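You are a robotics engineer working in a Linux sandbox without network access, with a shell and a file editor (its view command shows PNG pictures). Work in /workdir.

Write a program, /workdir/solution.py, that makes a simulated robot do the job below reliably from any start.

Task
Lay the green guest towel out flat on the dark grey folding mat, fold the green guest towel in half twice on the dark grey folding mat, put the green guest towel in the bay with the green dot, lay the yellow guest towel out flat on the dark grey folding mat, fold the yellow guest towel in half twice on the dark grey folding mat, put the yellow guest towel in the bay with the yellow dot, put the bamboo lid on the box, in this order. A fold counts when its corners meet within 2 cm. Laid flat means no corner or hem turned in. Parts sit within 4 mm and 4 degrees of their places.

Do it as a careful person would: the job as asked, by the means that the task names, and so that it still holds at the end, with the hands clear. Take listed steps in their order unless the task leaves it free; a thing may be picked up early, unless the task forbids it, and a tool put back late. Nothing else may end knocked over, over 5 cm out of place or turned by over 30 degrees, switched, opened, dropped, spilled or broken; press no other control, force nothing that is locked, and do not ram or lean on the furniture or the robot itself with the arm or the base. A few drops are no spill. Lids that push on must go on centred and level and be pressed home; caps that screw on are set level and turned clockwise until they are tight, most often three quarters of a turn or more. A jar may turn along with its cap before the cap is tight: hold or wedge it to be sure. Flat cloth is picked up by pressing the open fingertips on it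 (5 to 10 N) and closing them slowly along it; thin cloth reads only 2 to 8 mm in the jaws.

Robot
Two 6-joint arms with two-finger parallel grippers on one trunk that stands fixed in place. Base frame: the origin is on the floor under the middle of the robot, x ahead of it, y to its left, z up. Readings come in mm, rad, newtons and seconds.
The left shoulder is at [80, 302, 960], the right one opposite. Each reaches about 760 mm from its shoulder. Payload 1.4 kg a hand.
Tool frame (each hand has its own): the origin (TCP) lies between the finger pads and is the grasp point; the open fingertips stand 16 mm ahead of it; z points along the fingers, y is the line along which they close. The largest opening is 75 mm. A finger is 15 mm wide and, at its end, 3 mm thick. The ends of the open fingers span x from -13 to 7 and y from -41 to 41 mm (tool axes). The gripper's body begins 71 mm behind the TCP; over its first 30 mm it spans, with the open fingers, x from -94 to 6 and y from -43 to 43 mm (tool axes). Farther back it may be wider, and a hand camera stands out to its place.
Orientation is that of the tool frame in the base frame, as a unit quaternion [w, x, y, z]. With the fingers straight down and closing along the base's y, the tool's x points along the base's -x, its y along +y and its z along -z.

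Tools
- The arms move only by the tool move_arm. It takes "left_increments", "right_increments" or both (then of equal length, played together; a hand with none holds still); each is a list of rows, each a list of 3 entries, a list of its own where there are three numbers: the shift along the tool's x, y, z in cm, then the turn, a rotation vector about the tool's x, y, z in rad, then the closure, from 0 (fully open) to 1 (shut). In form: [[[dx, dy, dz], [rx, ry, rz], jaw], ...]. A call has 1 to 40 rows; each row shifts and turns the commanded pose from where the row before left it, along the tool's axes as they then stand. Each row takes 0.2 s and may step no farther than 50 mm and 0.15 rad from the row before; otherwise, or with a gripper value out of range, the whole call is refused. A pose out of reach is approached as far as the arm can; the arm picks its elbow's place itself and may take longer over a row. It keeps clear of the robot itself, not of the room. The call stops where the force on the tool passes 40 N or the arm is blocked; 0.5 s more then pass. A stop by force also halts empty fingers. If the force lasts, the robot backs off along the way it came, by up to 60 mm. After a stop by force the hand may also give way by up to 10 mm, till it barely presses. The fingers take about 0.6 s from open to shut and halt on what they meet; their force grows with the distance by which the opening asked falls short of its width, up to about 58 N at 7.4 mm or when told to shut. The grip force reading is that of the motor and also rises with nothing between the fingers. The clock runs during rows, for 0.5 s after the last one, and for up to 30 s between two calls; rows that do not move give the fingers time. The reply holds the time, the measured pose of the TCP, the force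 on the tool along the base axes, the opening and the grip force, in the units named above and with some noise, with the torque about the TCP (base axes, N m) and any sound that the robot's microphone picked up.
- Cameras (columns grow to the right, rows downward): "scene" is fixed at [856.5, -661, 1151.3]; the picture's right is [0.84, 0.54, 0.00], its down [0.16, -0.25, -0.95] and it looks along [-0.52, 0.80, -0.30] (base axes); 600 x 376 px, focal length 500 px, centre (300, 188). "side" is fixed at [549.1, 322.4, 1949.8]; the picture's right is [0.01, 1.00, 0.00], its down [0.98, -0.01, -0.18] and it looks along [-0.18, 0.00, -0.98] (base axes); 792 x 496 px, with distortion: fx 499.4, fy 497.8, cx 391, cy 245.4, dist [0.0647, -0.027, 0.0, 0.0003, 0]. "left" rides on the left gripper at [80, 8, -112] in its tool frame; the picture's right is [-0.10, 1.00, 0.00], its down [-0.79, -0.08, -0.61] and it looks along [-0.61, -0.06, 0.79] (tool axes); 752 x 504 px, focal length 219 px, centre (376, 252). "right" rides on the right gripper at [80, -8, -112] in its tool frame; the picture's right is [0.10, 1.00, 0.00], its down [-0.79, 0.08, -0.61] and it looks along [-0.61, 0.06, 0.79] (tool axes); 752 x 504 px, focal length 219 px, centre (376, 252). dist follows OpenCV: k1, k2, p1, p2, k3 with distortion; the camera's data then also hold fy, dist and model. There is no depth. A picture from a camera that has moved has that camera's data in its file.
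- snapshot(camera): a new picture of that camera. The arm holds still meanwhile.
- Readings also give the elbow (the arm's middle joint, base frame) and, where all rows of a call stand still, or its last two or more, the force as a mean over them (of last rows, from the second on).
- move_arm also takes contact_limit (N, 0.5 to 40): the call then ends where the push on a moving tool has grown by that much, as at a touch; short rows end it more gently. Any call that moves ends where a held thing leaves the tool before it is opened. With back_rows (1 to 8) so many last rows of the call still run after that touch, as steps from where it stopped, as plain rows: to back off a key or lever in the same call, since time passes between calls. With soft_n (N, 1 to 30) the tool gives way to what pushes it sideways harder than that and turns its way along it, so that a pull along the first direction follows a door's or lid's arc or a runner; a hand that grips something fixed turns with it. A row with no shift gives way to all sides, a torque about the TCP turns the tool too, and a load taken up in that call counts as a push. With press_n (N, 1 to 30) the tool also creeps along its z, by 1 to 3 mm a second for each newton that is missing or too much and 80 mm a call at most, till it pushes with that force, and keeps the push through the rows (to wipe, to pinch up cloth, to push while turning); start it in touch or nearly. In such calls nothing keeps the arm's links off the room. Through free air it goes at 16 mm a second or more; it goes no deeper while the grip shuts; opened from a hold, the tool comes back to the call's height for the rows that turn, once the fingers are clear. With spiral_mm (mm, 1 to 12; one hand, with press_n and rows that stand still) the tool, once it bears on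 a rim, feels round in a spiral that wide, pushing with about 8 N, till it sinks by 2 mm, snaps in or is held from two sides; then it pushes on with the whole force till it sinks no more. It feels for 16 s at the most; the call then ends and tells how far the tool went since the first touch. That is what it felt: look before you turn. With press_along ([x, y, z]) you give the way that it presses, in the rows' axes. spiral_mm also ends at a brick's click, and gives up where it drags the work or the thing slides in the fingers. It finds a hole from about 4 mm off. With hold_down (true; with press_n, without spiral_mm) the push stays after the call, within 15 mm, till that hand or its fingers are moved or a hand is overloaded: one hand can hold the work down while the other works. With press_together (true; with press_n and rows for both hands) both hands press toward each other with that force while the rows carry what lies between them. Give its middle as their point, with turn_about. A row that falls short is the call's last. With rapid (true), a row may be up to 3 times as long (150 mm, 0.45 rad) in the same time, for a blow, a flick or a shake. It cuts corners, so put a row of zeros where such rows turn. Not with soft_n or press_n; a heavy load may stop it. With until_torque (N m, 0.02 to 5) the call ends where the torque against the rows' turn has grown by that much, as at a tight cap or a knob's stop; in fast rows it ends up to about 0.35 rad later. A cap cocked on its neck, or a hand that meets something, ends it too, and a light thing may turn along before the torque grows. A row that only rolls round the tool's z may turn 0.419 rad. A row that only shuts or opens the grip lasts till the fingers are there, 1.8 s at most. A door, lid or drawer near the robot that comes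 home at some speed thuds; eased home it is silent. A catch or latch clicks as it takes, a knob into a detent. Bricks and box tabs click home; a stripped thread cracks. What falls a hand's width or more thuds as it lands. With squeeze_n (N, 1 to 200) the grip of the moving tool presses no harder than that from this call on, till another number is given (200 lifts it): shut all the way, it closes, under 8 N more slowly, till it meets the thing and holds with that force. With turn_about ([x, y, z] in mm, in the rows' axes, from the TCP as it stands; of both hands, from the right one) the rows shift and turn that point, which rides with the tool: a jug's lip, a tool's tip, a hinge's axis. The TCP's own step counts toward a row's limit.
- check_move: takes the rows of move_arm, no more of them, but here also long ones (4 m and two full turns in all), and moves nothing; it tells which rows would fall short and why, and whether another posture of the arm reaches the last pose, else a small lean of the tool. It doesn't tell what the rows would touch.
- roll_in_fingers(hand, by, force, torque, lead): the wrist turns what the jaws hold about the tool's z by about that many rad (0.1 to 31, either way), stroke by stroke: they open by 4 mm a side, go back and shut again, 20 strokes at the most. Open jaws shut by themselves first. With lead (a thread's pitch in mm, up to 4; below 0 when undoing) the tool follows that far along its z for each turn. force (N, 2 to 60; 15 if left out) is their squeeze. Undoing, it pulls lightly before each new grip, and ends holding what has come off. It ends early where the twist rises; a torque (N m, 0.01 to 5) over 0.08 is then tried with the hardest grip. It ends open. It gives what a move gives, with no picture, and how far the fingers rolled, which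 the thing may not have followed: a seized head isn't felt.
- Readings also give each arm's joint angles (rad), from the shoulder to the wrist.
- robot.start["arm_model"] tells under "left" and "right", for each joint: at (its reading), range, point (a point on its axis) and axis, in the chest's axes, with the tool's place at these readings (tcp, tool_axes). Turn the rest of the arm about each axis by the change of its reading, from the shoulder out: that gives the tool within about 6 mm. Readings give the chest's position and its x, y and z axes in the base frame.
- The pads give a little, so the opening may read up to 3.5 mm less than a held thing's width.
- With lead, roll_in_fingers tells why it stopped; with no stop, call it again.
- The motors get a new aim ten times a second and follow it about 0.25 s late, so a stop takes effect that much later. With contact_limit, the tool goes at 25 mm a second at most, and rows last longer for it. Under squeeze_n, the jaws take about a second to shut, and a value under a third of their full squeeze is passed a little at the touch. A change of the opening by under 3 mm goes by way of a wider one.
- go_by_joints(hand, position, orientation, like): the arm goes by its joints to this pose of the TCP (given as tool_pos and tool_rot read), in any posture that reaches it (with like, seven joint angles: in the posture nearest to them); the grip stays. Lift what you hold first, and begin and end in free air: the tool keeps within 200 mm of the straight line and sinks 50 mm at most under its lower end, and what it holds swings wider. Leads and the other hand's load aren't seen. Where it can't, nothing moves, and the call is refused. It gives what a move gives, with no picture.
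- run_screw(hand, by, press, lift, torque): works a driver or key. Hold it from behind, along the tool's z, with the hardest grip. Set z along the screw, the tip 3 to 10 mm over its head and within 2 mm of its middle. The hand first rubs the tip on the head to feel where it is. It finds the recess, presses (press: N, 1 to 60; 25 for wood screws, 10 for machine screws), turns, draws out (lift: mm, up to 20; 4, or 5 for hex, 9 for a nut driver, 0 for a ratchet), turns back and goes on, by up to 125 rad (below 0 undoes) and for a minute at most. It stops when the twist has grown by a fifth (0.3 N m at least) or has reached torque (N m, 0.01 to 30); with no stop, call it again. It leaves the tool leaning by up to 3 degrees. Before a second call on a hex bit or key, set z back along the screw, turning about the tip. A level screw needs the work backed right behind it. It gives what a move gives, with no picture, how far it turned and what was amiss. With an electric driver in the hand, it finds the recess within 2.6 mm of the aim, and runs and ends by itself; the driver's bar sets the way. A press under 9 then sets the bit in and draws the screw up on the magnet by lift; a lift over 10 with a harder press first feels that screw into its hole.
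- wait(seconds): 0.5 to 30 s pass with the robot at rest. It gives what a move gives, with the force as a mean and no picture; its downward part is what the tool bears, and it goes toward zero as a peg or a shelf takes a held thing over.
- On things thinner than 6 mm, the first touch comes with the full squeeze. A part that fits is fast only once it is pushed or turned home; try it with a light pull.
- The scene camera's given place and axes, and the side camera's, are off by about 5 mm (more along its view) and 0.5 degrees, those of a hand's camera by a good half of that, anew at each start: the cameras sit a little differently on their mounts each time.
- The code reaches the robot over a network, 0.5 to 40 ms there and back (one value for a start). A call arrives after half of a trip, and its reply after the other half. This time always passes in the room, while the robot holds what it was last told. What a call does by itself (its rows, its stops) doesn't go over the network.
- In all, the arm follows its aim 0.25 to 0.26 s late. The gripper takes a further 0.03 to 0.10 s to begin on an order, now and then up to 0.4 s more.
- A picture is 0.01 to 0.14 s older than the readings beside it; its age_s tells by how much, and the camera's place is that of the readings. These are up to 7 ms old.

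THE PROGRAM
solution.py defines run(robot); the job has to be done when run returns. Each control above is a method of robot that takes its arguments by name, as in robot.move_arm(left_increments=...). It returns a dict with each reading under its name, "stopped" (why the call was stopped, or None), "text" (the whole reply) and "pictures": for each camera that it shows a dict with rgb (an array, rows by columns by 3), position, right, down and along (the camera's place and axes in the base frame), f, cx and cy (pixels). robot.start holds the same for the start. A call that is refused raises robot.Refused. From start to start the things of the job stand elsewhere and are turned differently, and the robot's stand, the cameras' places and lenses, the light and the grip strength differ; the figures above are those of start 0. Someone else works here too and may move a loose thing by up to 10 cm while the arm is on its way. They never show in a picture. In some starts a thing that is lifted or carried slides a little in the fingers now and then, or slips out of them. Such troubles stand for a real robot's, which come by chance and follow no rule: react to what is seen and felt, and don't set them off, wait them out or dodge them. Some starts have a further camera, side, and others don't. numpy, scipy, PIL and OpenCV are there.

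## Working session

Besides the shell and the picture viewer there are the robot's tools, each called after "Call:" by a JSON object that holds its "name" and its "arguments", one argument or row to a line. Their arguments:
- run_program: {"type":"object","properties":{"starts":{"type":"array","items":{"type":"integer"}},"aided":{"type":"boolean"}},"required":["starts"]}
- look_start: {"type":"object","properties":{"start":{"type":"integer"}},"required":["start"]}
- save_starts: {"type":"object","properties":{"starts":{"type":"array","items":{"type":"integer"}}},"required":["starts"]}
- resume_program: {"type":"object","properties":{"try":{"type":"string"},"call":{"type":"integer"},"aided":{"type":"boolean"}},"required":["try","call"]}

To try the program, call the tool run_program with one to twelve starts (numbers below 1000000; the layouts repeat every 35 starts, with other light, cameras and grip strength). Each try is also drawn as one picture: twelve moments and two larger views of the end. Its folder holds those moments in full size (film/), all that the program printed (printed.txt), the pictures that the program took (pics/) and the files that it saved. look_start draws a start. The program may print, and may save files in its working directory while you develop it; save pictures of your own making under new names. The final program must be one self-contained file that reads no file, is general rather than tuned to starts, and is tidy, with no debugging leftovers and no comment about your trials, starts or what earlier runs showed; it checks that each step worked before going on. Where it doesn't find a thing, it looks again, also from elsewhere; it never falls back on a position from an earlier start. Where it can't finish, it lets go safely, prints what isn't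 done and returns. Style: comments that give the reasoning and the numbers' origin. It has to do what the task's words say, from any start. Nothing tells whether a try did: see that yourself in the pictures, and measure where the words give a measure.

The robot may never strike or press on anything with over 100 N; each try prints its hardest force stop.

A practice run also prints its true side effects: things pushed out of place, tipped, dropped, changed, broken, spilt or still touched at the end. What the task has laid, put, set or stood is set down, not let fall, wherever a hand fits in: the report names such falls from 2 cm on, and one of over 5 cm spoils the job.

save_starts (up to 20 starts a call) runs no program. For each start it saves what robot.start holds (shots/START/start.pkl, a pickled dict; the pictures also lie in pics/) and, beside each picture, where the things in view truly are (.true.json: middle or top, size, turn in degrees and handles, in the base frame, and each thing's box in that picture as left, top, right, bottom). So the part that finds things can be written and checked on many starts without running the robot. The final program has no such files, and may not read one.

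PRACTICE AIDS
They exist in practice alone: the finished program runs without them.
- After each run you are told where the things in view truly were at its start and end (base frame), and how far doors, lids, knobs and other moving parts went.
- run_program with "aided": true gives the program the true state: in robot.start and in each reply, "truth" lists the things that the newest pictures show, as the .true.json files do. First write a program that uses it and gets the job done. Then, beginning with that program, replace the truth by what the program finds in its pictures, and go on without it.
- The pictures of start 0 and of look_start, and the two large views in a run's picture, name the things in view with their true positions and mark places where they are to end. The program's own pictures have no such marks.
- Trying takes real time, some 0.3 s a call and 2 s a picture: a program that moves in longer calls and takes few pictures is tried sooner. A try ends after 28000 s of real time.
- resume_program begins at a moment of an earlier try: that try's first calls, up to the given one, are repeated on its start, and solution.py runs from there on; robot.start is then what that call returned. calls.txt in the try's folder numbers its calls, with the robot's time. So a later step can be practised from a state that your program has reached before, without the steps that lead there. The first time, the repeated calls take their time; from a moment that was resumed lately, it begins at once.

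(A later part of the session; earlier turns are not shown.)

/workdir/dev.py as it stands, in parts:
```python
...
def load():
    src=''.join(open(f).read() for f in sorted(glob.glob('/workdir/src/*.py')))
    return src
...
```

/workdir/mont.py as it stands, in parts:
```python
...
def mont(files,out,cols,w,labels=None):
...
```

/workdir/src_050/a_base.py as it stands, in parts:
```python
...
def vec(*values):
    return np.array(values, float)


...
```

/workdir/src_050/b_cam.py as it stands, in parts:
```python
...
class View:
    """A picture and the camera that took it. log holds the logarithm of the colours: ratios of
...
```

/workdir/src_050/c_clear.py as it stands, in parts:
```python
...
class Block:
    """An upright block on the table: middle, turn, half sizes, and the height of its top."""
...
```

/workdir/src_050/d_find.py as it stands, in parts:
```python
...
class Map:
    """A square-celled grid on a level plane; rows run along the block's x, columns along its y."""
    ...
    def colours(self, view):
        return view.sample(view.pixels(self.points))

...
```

View /workdir/runs/060_start101/film.png

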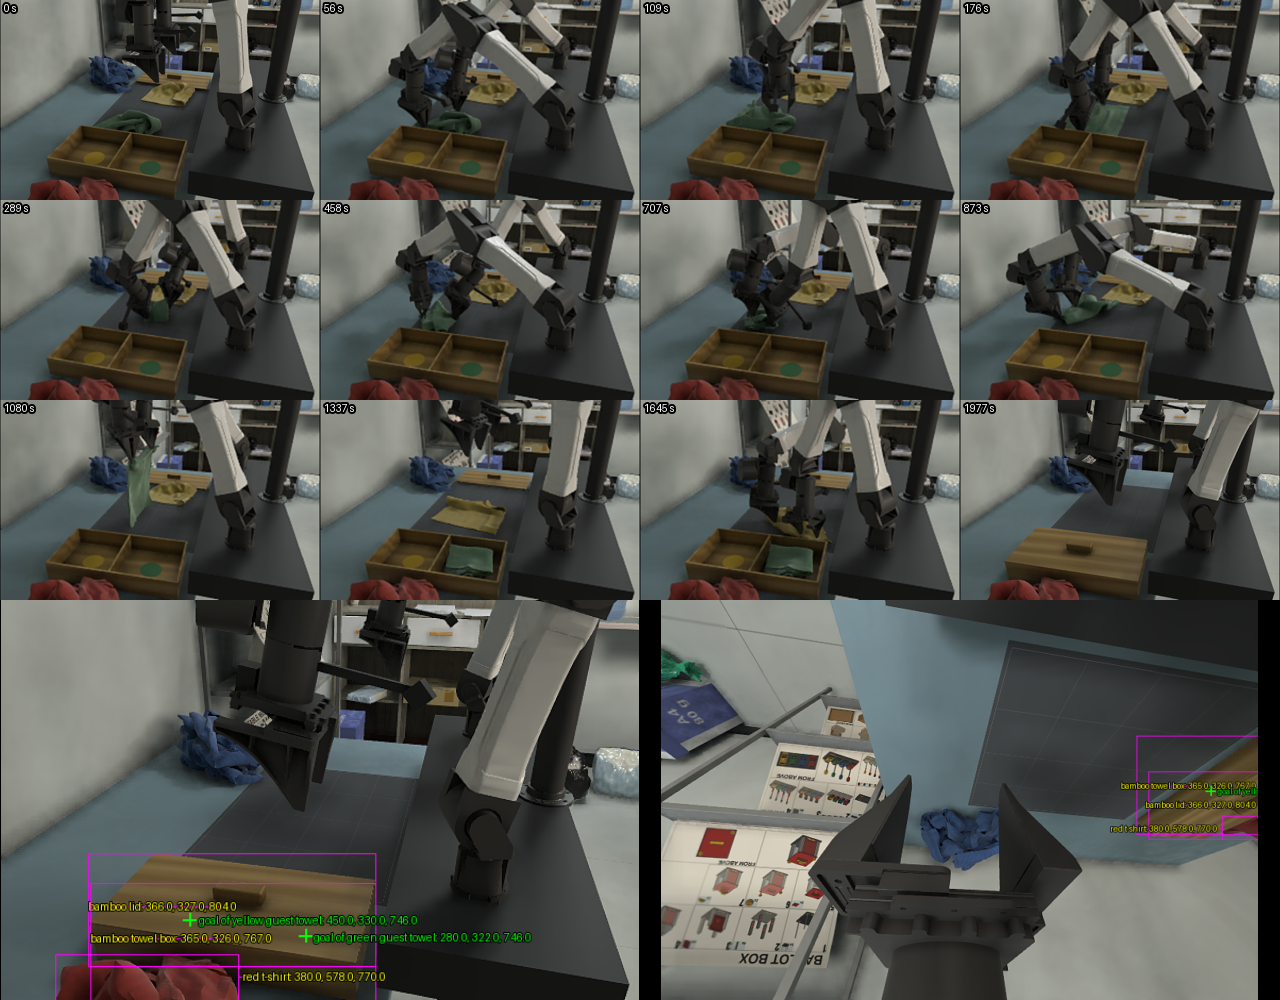

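```bash
cd /workdir; cat runs/060_start101/printed.txt; ls runs/060_start101 runs/060_start101/film; ls runs/060_start101/pics | wc -l; grep -n -i -E "stop|force" runs/060_start101/calls.txt | head -20; head -5 runs/060_start101/calls.txt
```

```text
runs/060_start101:
calls.txt
film
film.png
pics
printed.txt
solution.py

runs/060_start101/film:
00_0s.png
01_56s.png
02_109s.png
03_176s.png
04_289s.png
05_458s.png
06_707s.png
07_873s.png
08_1080s.png
09_1337s.png
10_1645s.png
11_1977s.png
486
1 1.4 s move_arm
2 1.4 s snapshot
3 1.4 s snapshot
4 6.5 s check_move
5 7.8 s move_arm
```

```bash
cd /workdir; cp solution.py sol_060.py; ls runs/060_start101/pics | head -12; cat runs/060_start101/pics/$(ls runs/060_start101/pics | grep json | sed -n 20p) | head -40; awk '{print $4}' runs/060_start101/calls.txt | sort | uniq -c; cat mont.py; cat seq.py; cat top.py
```

```text
000_left.json
000_left.png
000_right.json
000_right.png
000_scene.json
000_scene.png
000_side.json
000_side.png
002_left.json
002_left.png
003_right.json
003_right.png
{"position": [173.4, -394.7, 1128.4], "right": [-0.5664, 0.8216, -0.065], "down": [0.4057, 0.3467, 0.8458], "along": [0.7174, 0.4526, -0.5296], "f": 219.2, "cx": 376.0, "cy": 252.0, "age_s": 0.047}    385 check_move
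    985 move_arm
    239 snapshot
import sys,cv2,numpy as np
def mont(files,out,cols,w,labels=None):
    ims=[]
    for i,f in enumerate(files):
        im=cv2.imread(f) if isinstance(f,str) else f
        if im is None: im=np.zeros((100,160,3),np.uint8)
        h=int(im.shape[0]*w/im.shape[1]); im=cv2.resize(im,(w,h),interpolation=cv2.INTER_AREA)
        cv2.putText(im,str(labels[i]) if labels else (f if isinstance(f,str) else '')[-28:],(3,14),0,0.45,(0,255,255),1)
        ims.append(im)
    H=max(i.shape[0] for i in ims)
    rows=(len(ims)+cols-1)//cols
    M=np.zeros((rows*H,cols*w,3),np.uint8)
    for k,im in enumerate(ims):
        M[k//cols*H:k//cols*H+im.shape[0],k%cols*w:k%cols*w+w]=im
    cv2.imwrite(out,M)
if __name__=='__main__':
    mont(sys.argv[4:],sys.argv[1],int(sys.argv[2]),int(sys.argv[3]))
"""top views of the logged shapes: seq.py RUN first last [cols]"""
import sys,glob,pickle
from dev import *
from mont import mont
from top import view,topview
ims=[];lab=[]
for spec in sys.argv[2:]:
    r,a,b=spec.split(':'); run=glob.glob('runs/'+r)[0]
    S=pickle.load(open(run+'/shots.pkl','rb'))
    for f in pickle.load(open(run+'/shapes.pkl','rb')):
        if not int(a)<=f['n']<=int(b): continue
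        mid=f['C'].mean(0) if len(f['C']) else f['middle']
        g,im=topview(view(run,S,f['views'][0]),mid,np.pi,(190,190),745,1.0); im=np.ascontiguousarray(im)
        for k,c in enumerate(g.cells(f['C']) if len(f['C']) else []): cv2.putText(im,str(k),(int(c[1])-4,int(c[0])+4),0,0.5,(0,0,255),2)
        for p,k in f['grips']:
            c=g.cells(p[None])[0]; cv2.circle(im,(int(c[1]),int(c[0])),8,(255,0,0) if k else (255,255,0),2)
        ims.append(im); lab.append('%s #%d'%(r.replace('_start','/'),f['n']))
cols=int(sys.argv[1]); mont(ims,'view/a.png',cols,1500//cols,lab)
"""top views of logged folds: top.py RUN [k]"""
import sys,glob,pickle
from dev import *
from mont import mont
def view(run,S,i):
    s=S[i-1]; v=View(dict(s['pic'],rgb=cv2.imread(run+'/'+s['file'])[...,::-1])); v.p,v.R=s['fit'][:2]; return v
def topview(v,p,yaw,half,z=748,cell=0.6):
    g=Map(Block(p,yaw,half,z),cell); im=np.exp(np.nan_to_num(g.colours(v)))-4
    return g,np.ascontiguousarray(np.clip(im*1.7,0,255).astype(np.uint8)[...,::-1])
if __name__=='__main__':
    ims=[];lab=[]
    for run in sorted(glob.glob('runs/'+sys.argv[1]+'*')):
        if not os.path.exists(run+'/folds.pkl'): continue
        S=pickle.load(open(run+'/shots.pkl','rb'))
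        for f in pickle.load(open(run+'/folds.pkl','rb')):
            if len(sys.argv)>2 and str(f['k']) not in sys.argv[2]: continue
            for i in f['views'][:int(sys.argv[4]) if len(sys.argv)>4 else 2]:
                p,yaw,half=f['block']; g,im=topview(view(run,S,i),p,yaw,(90,90 if f['k']==2 else 150))
                if f['C'] is not None:
                    for k,c in enumerate(g.cells(f['C'])): cv2.circle(im,(int(c[1]),int(c[0])),2,(0,0,255),-1)
                ims.append(im); lab.append(run[5:].replace('_start','/')+' %s%d'%(f['colour'][0],f['call']))
    cols=int(sys.argv[3]) if len(sys.argv)>3 else 4
    mont(ims,'view/a.png',cols,min(420,1500//cols),lab)
def masked(run,S,i):
    s=S[i-1]
    class R: start=s['r']
    b=Body(R); v=b.hand_view(b.arms[HANDS.index(s['cam'])],dict(s['pic'],rgb=cv2.imread(run+'/'+s['file'])[...,::-1])); v.p,v.R=s['fit'][:2]; return v
```

```bash
cd /workdir; cat > raw.py <<'EOF'
"""top views from a plain run's pictures: raw.py RUN first last cols (left camera only, nominal poses)"""
import sys,glob,json
from dev import *
from mont import mont
run=glob.glob('runs/'+sys.argv[1]+'*')[0]; a,b,cols=map(int,sys.argv[2:5]); mid=vec(*eval(sys.argv[5])) if len(sys.argv)>5 else vec(370,0,0)
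T={int(l.split()[0]):float(l.split()[1]) for l in open(run+'/calls.txt')}
ims=[];lab=[]
for f in sorted(glob.glob(run+'/pics/*_left.png'),key=lambda f:int(f.split('/')[-1].split('_')[0])):
    n=int(f.split('/')[-1].split('_')[0])
    if not a<=n<=b: continue
    P=json.load(open(f[:-3]+'json'))
    if P['position'][2]<1000: continue
    v=View(dict(P,rgb=cv2.imread(f)[...,::-1])); g=Map(Block(mid,np.pi,(220,260),745),1.5); im=np.exp(np.nan_to_num(g.colours(v)))-4
    ims.append(np.ascontiguousarray(np.clip(im*1.7,0,255).astype(np.uint8)[...,::-1])); lab.append('%d %ds'%(n,T.get(n,0)))
print(len(ims)); mont(ims,'view/a.png',cols,1600//cols,lab)
EOF
python raw.py 060 30 1000 9
```

```text
61
```

View /workdir/view/a.png

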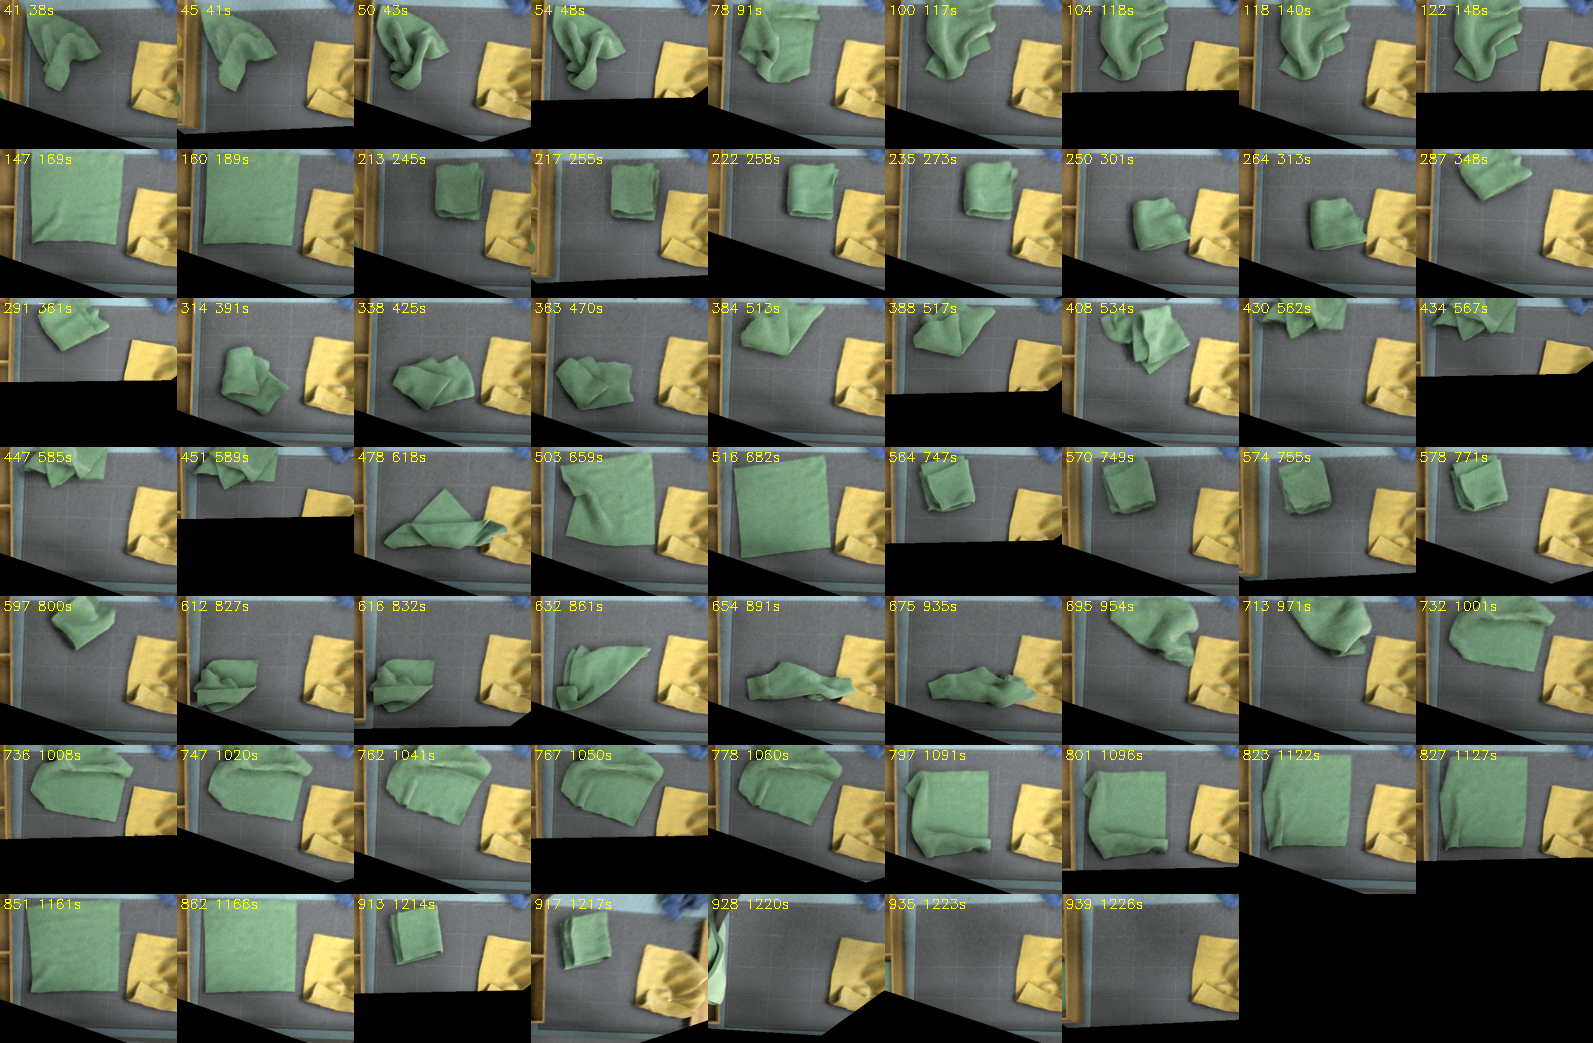

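```bash
cd /workdir; ls runs | cut -c1-3 | uniq -c | awk '$1>2' | tr '\n' ' '; echo; for d in runs/040_* runs/055_*; do echo "== $d $(tail -1 $d/log.txt | cut -c1-20)"; python - $d <<'EOF'
import sys,re
out=[];cur=None
for l in open(sys.argv[1]+'/log.txt'):
    t=re.match(r'\[(\d+)/([\d.]+)\]',l)
    if not t: continue
    if 'SHAPE' in l:
        m=re.search(r'(green|yellow) area ([\d.]+)',l); out.append(m[2][1:] if m[2][0]=='0' else m[2])
    elif 'choice' in l: out.append('('+''.join(re.findall(r' ([ch])\d',l))+')')
    elif 'trouble' in l: out.append('!'+l.split('trouble')[1].strip()[:22])
    elif 'FOLD' in l: out.append('F%s@%d'%(l.split('FOLD')[1][0],float(t[2])))
    elif 'STOWED' in l: out.append('S\n   ')
    elif 'ROOM' in l: out.append('R')
print('   ',' '.join(out))
EOF
done
```

```text
      4 007       3 009       4 010       6 018      12 031 
== runs/040_start12 [1633/530.5]    est-
    R R .44 (cc) .50 (ch) .54 (cc) 1.03 1.05 F1@190 F2@221 .53 (cc) .91 (cc) 1.01 1.05 F1@357 F2@384 !a move ended early: st
== runs/040_start16 [4382/1252.3]    tro
    R .41 (ch) .86 1.06 F1@98 !the first fold is not  R .53 (cc) .52 (ch) .81 (ch) .97 1.03 1.04 1.05 F1@262 !the first fold is not  R .52 (cc) .48 (cc) .43 (ch) .43 (c) .50 (ch) .48 (c) .53 (c) .35 (ch) !a move ended early: ou .38 (ch) .45 (cc) .77 (c) .48 (ch) (c) .77 (ch) .82 (ch) !a move ended early: ou .82 (cc) .99 1.00 F1@737 F2@769 !the second fold is not R R R R .21 (ch) .25 (ch) .29 (ch) .31 (c) .38 (cc) .61 (ch) (cc) .75 (cc) .94 (cc) !a move ended early: ou .97 .99 (cc) !a move ended early: ou .98 1.00 1.00 .99 (cc) !a move ended early: st 1.00 (cc) !a move ended early: ou .80 (ch) .93 1.01 F1@1249 !the first fold is not  !the green towel is not
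== runs/055_start16 [243/162.6] STOWED #
    F1@103 F2@125 S
   
```

```bash
cd /workdir; python - <<'EOF'
import glob,cv2
from mont import mont
run='runs/060_start101'
T={int(l.split()[0]):float(l.split()[1]) for l in open(run+'/calls.txt')}
fs=[f for f in glob.glob(run+'/pics/*.png') if ('left' in f or 'right' in f)]
n=lambda f:int(f.split('/')[-1].split('_')[0])
fs=sorted(fs,key=n)
sel=[f for f in fs if 195<=n(f)<=214 or 545<=n(f)<=566 or 895<=n(f)<=930 or 1490<=n(f)<=1545]
print([n(f) for f in sel])
mont([cv2.imread(f)[:330,150:600] for f in sel],'view/a.png',6,260,['%s %ds'%(f.split('/')[-1][:-4],T[n(f)]) for f in sel])
EOF
```

```text
[198, 207, 208, 213, 214, 552, 560, 561, 564, 565, 901, 909, 910, 913, 914, 917, 918, 928, 1492, 1493, 1496, 1497, 1507, 1508, 1520, 1521, 1525, 1526, 1543, 1544]
```

View /workdir/view/a.png

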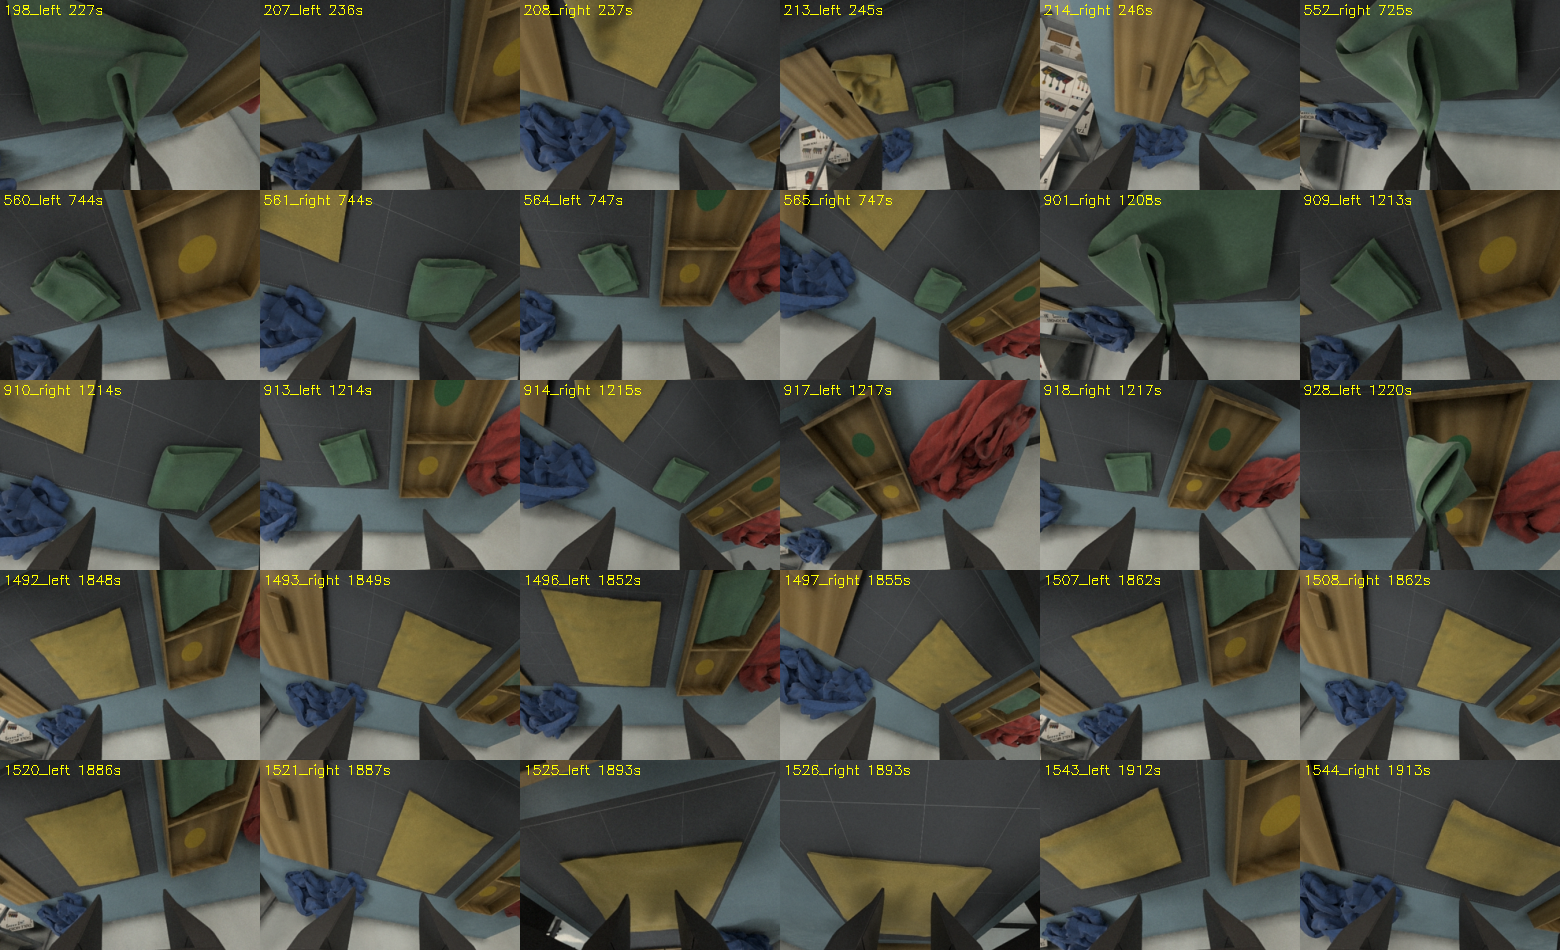

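```bash
cd /workdir; cat > story.py <<'EOF'
import sys,re,glob
for d in sorted(glob.glob('runs/'+sys.argv[1]+'*'),key=lambda d:int(d.split('start')[1])):
    out=[]; last=''
    for l in open(d+'/log.txt'):
        t=re.match(r'\[(\d+)/([\d.]+)\]',l)
        if not t: continue
        last=t[0]
        if 'SHAPE' in l:
            m=re.search(r'(green|yellow) area ([\d.]+)',l); out.append(m[2][1:] if m[2][0]=='0' else m[2])
        elif 'choice' in l: out.append('('+''.join(re.findall(r' ([ch])\d',l))+')')
        elif 'trouble' in l: out.append('!'+l.split('trouble')[1].strip().replace('a move ended early: ','')[:26]+'!')
        elif 'FOLD' in l: out.append('F%s@%d'%(l.split('FOLD')[1][0],float(t[2])))
        elif re.search(r' (F2|stowed) +e',l): out.append('<'+re.search(r'XY (\d+)',l)[1]+'>')
        elif 'STOWED' in l: out.append('S\n     ')
        elif 'ROOM' in l: out.append('R')
    print(d.split('start')[1].ljust(5),' '.join(out),last)
EOF
python story.py 031; grep -h -B3 "ended early" runs/040_start16/log.txt | cut -c1-230 | head -50
```

```text
1     .44 (cc) 1.03 F1@110 F2@136 .29 (ch) .42 (cc) .50 (ch) .45 (ch) (c) .27 (cc) (cc) (ch) (cc) (cc) (c) .25 (c) .48 (ch) .47 (cc) (cc) .57 (cc) !the yellow towel does not ! .62 (cc) .60 (ch) .96 (cc) !out of reach! .95 (cc) .91 .94 .94 .92 (c) .67 (ch) (c) !the yellow towel does not ! [1813/593.3]
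2     .46 (cc) .96 1.05 F1@118 F2@142 .28 (cc) .46 (ch) .51 (cc) !stopped in row 3 (left han! .51 (ch) !out of reach! .51 (cc) !stopped in row 3 (left han! .52 (cc) !stopped in row 3 (left han! .52 (cc) !stopped in row 3 (left han! .52 (cc) .50 (ch) !the yellow towel does not ! .48 (ch) !out of reach! .48 (cc) .47 (c) .34 (ch) .34 (ch) .29 (ch) (ch) .33 (cc) .48 (c) .44 (ch) !the yellow towel does not ! [1931/594.0]
3     .44 (cc) 1.01 1.06 F1@127 F2@148 .29 (ch) !out of reach! .25 (ch) !out of reach! .25 (ch) .41 (ch) .60 (cc) !out of reach! .59 (cc) !out of reach! .59 (cc) !out of reach! .59 (cc) !out of reach! .59 (cc) !out of reach! !the yellow towel does not ! .59 (cc) !stopped in row 8 (left han! .59 (cc) !stopped in row 9 (left han! .59 (cc) !out of reach! .59 (cc) !out of reach! .59 (cc) !out of reach! .59 (ch) !out of reach! .59 (ch) !out of reach! .59 (ch) !out of reach! .59 (cc) !out of reach! !the yellow towel does not ! [1064/406.5]
5     .43 (ch) .96 (cc) !out of reach! .95 (cc) .91 (ch) .81 (cc) !out of reach! .82 (cc) !out of reach! .82 (cc) !out of reach! .82 (cc) !out of reach! .82 (ch) !the green towel does not l! !the towel clings to the ri! .83 (cc) .98 1.03 (cc) .92 (cc) 1.01 F1@344 F2@363 .35 (cc) .39 (cc) (c) .34 (ch) (c) .39 (ch) .34 (cc) (cc) .39 (ch) (ch) .39 (ch) .48 (ch) .48 (cc) !the towel is not in the fi! !the yellow towel does not ! .47 (ch) !out of reach! .47 (ch) !out of reach! .47 (ch) !out of reach! .47 (ch) !out of reach! .47 (ch) !out of reach! .47 (ch) !out of reach! .47 (ch) !out of reach! .47 (ch) !out of reach! .47 (ch) !the yellow towel does not ! [2215/747.1]
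7     .20 (ch) (c) .32 (cc) !the left hand would hit so! .33 (cc) !the left hand would hit so! .33 (cc) !out of reach! .35 (c) .51 (cc) .99 F1@203 F2@226 .23 (cc) .43 (ch) !out of reach! .43 (cc) !stopped in row 3 (left han! .43 (ch) !out of reach! .43 (ch) !out of reach! .43 (ch) !out of reach! .43 (ch) (ch) !out of reach! .43 (ch) !out of reach! .42 (ch) !out of reach! !the yellow towel does not ! .43 (ch) (ch) !stopped in row 7 (left han! .43 (ch) !stopped in row 7 (left han! .43 (ch) !out of reach! .43 (ch) !out of reach! .43 (ch) !out of reach! .43 (ch) (c) .42 (ch) .74 (cc) .98 F1@499 F2@521 [1764/622.4]
9     .44 (cc) !the towel is not in the fi! .44 (cc) .99 (ch) .98 1.02 (cc) .99 F1@184 F2@205 .61 (ch) (ch) (ch) (ch) (c) !the towel is not in the fi! .61 (ch) (ch) (ch) (ch) (c) !the towel is not in the fi! .61 (ch) (ch) (ch) (ch) (c) !the towel is not in the fi! .61 (ch) (ch) (ch) (ch) (ch) (ch) (c) !the towel is not in the fi! .61 (ch) (ch) (ch) (ch) (ch) (ch) (c) !the towel is not in the fi! .61 (ch) (ch) (ch) (ch) (ch) (ch) (c) !the towel is not in the fi! .61 (ch) (ch) (ch) (ch) (ch) (ch) (c) !the towel is not in the fi! .61 (ch) (ch) (c) !the towel is not in the fi! .61 (ch) (ch) (ch) (c) !the towel is not in the fi! !the yellow towel does not ! .60 (ch) (ch) (ch) (ch) (c) !the towel is not in the fi! .60 (ch) (ch) (ch) (ch) (c) !the towel is not in the fi! .60 (ch) (ch) (ch) (ch) (ch) (ch) (c) !the towel is not in the fi! .60 (ch) (ch) (ch) (ch) (ch) (ch) (c) !the towel is not in the fi! .60 (ch) (ch) (ch) (ch) (ch) (c) !the towel is not in the fi! .60 (ch) (ch) (ch) (ch) (c) !the towel is not in the fi! .59 (ch) (ch) (ch) (ch) (c) !the towel is not in the fi! .59 (ch) (ch) (ch) (c) !the towel is not in the fi! .59 (ch) (ch) (c) !the towel is not in the fi!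 !the yellow towel does not ! [1105/539.9]
11    .46 (cc) !the left hand would hit so! !the towel clings to the ri! .88 (cc) 1.01 (cc) .99 1.05 F1@191 F2@211 .33 (cc) .64 (cc) !the towel is not in the fi! .59 (ch) !out of reach! .59 (ch) !out of reach! .59 (ch) !out of reach! .59 (ch) !out of reach! .59 (ch) !out of reach! .59 (ch) !out of reach! .59 (ch) !the yellow towel does not ! .95 (cc) 1.00 F1@447 F2@471 [1512/518.5]
14    .25 (ch) (cc) .27 (c) .29 (ch) !out of reach! .30 (ch) .45 (ch) .76 (cc) !out of reach! .77 (ch) !no free way for the arms! .77 (ch) .95 !the green towel does not l! 1.05 (cc) 1.02 F1@291 F2@312 .34 (cc) .47 (c) .39 (cc) .50 (ch) .48 (ch) .74 (cc) .95 .99 .99 !the yellow towel does not ! 1.01 1.01 (cc) !out of reach! 1.01 (cc) !out of reach! 1.01 (cc) !out of reach! 1.01 (cc) 1.00 (cc) !out of reach! 1.00 (cc) .99 F1@680 F2@704 [2583/810.6]
15    .44 (cc) 1.01 F1@100 F2@125 .23 (c) .33 (ch) (c) .35 (ch) .57 (cc) .99 1.02 F1@306 F2@326 [1299/414.4]
19    .27 (ch) .51 (ch) .95 (cc) .97 1.06 F1@170 F2@195 .30 (c) .30 (ch) .34 (cc) .53 (cc) !out of reach! .99 F1@372 F2@393 [1537/497.8]
20    .43 (cc) (ch) (ch) (ch) (cc) .60 (cc) !out of reach! .60 (cc) .93 (cc) !out of reach! .96 .95 .95 .94 .96 (cc) !the green towel does not l! .89 (cc) !out of reach! .90 .93 (ch) .91 (cc) 1.02 F1@313 F2@336 .32 (ch) .32 (ch) .63 (cc) 1.01 F1@471 F2@495 [1725/598.1]
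24    .40 (ch) (ch) (cc) (cc) (cc) (c) .63 (ch) .60 (cc) .93 (cc) 1.00 1.03 F1@206 F2@236 .31 (ch) (c) .49 (cc) !the towel is not in the fi! .46 (ch) !the towel clings to the ri! .73 (cc) 1.01 F1@422 F2@443 [1547/548.0]
[417/107.9] SHAPE 4 #97 green area 0.53 whole open 0.5 top 765 at [-4, 7]
[417/107.9]    choice 0.57 c1:23 c0:21
[448/116.6] #104 L 8 [455, 48, 768] F [-0.8, -0.5, 9.6] w 9.9 0.2 R 8 [459, -127, 765] F [-1.2, -0.2, 9.2] w 8.2 12.3 stopped in row 5 (left hand): the held thing left the tool; the commanded pose is now the measured one
[458/118.1]    closing a move ended early: stopped in row 5 (left hand): the held thing left the tool; the commanded pose is now the measured one
--
[1645/461.5]    choice 0.07 c0:21 h1:73
[1656/466.9] #364 L 5 [432, -88, 765] F [2.2, -1.9, 12.4] w 54.7 0.0 R 5 [331, -172, 766] F [-6.0, -5.7, 19.1] w 54.6 0.1 right hand out of reach, approached as far as the arm can: row 4 (row 4: the arm would meet the robot's body
[1661/467.8]    pinch ('l', 54.7, 0.2) ('r', 54.6, 0.1)
[1661/467.8]    trouble a move ended early: out of reach
--
[2312/646.9]    choice 0.63 c2:43 h3:78
[2326/653.2] #500 L 1 [480, -94, 785] F [5.2, -5.4, -0.9] w 54.7 0.0 R 1 [314, -129, 775] F [-0.2, 0.3, -0.4] w 54.7 0.0 right hand out of reach, approached as far as the arm can: row 1 (row 1: the arm would meet the other arm; sh
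[2327/654.1]    pinch ('l', 54.7, 0.1) ('r', 54.7, 0.0)
[2327/654.1]    trouble a move ended early: out of reach
--
[3747/1034.2]    refused 22.54
[3811/1053.7]    pinch ('l', 4.5, 59.4) ('r', 3.8, 60.4)
[3819/1055.0] #794 L 20 [335, -141, 848] F [-1.3, 5.0, -0.3] w 4.5 59.6 R 20 [519, -149, 836] F [-7.0, -0.3, -1.0] w 3.8 60.2 left hand out of reach, approached as far as the arm can: row 3 (row 3: the arm would meet the other arm
[3823/1056.0]    trouble a move ended early: out of reach
--
[3879/1075.8]    refused 22.28
[3886/1082.1] #821 L 14 [327, -150, 845] F [-0.6, 1.9, 0.2] w 55.2 0.1 R 14 [546, -157, 828] F [-4.3, 0.3, 0.6] w 55.0 0.1 left hand out of reach, approached as far as the arm can: row 13 (row 13: the arm would meet the other arm;
[3887/1083.1]    pinch ('l', 55.2, 0.1) ('r', 55.0, 0.1)
[3887/1083.1]    trouble a move ended early: out of reach
--
[3985/1120.4]    refused 55.67
[3994/1130.9] #879 L 5 [530, -137, 768] F [0.9, -1.9, 0.9] w 54.7 0.1 R 5 [304, -148, 760] F [-0.7, 0.2, 2.9] w 54.9 0.0 stopped in row 5 (right hand): the force on the tool passed its limit at 48 N (the readings are from after th
[3997/1131.8]    pinch ('l', 54.7, 0.1) ('r', 54.9, 0.1)
[3997/1131.8]    trouble a move ended early: stopped in row 5 (right hand): the force on the tool passed its limit at 48 N (the readings are from after the stop); the commanded pose is now the measured one
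--
[4053/1137.0]    refused 88.63
[4098/1161.4]    pinch ('l', 4.3, 39.7) ('r', 4.2, 59.7)
[4104/1163.1] #927 L 21 [338, -116, 881] F [-3.0, 5.0, -0.4] w 4.2 38.9 R 21 [533, -149, 865] F [-4.7, -2.0, 0.1] w 4.2 60.2 right hand out of reach, approached as far as the arm can: row 5 (row 5: the arm would meet the other arm
[4107/1164.0]    trouble a move ended early: out of reach
--
[4124/1171.3]    choice 0.42 c0:36 h3:64
[4130/1171.3]    refused 12.31
[4153/1185.8] #946 L 8 [355, -19, 766] F [-1.8, 1.2, 10.3] w 9.8 0.7 R 8 [519, 22, 770] F [-2.0, -1.6, 10.9] w 12.6 4.1 stopped in row 5 (right hand): the held thing left the tool; the commanded pose is now the measured one
[4159/1187.5]    closing a move ended early: stopped in row 5 (right hand): the held thing left the tool; the commanded pose is now the measured one
```

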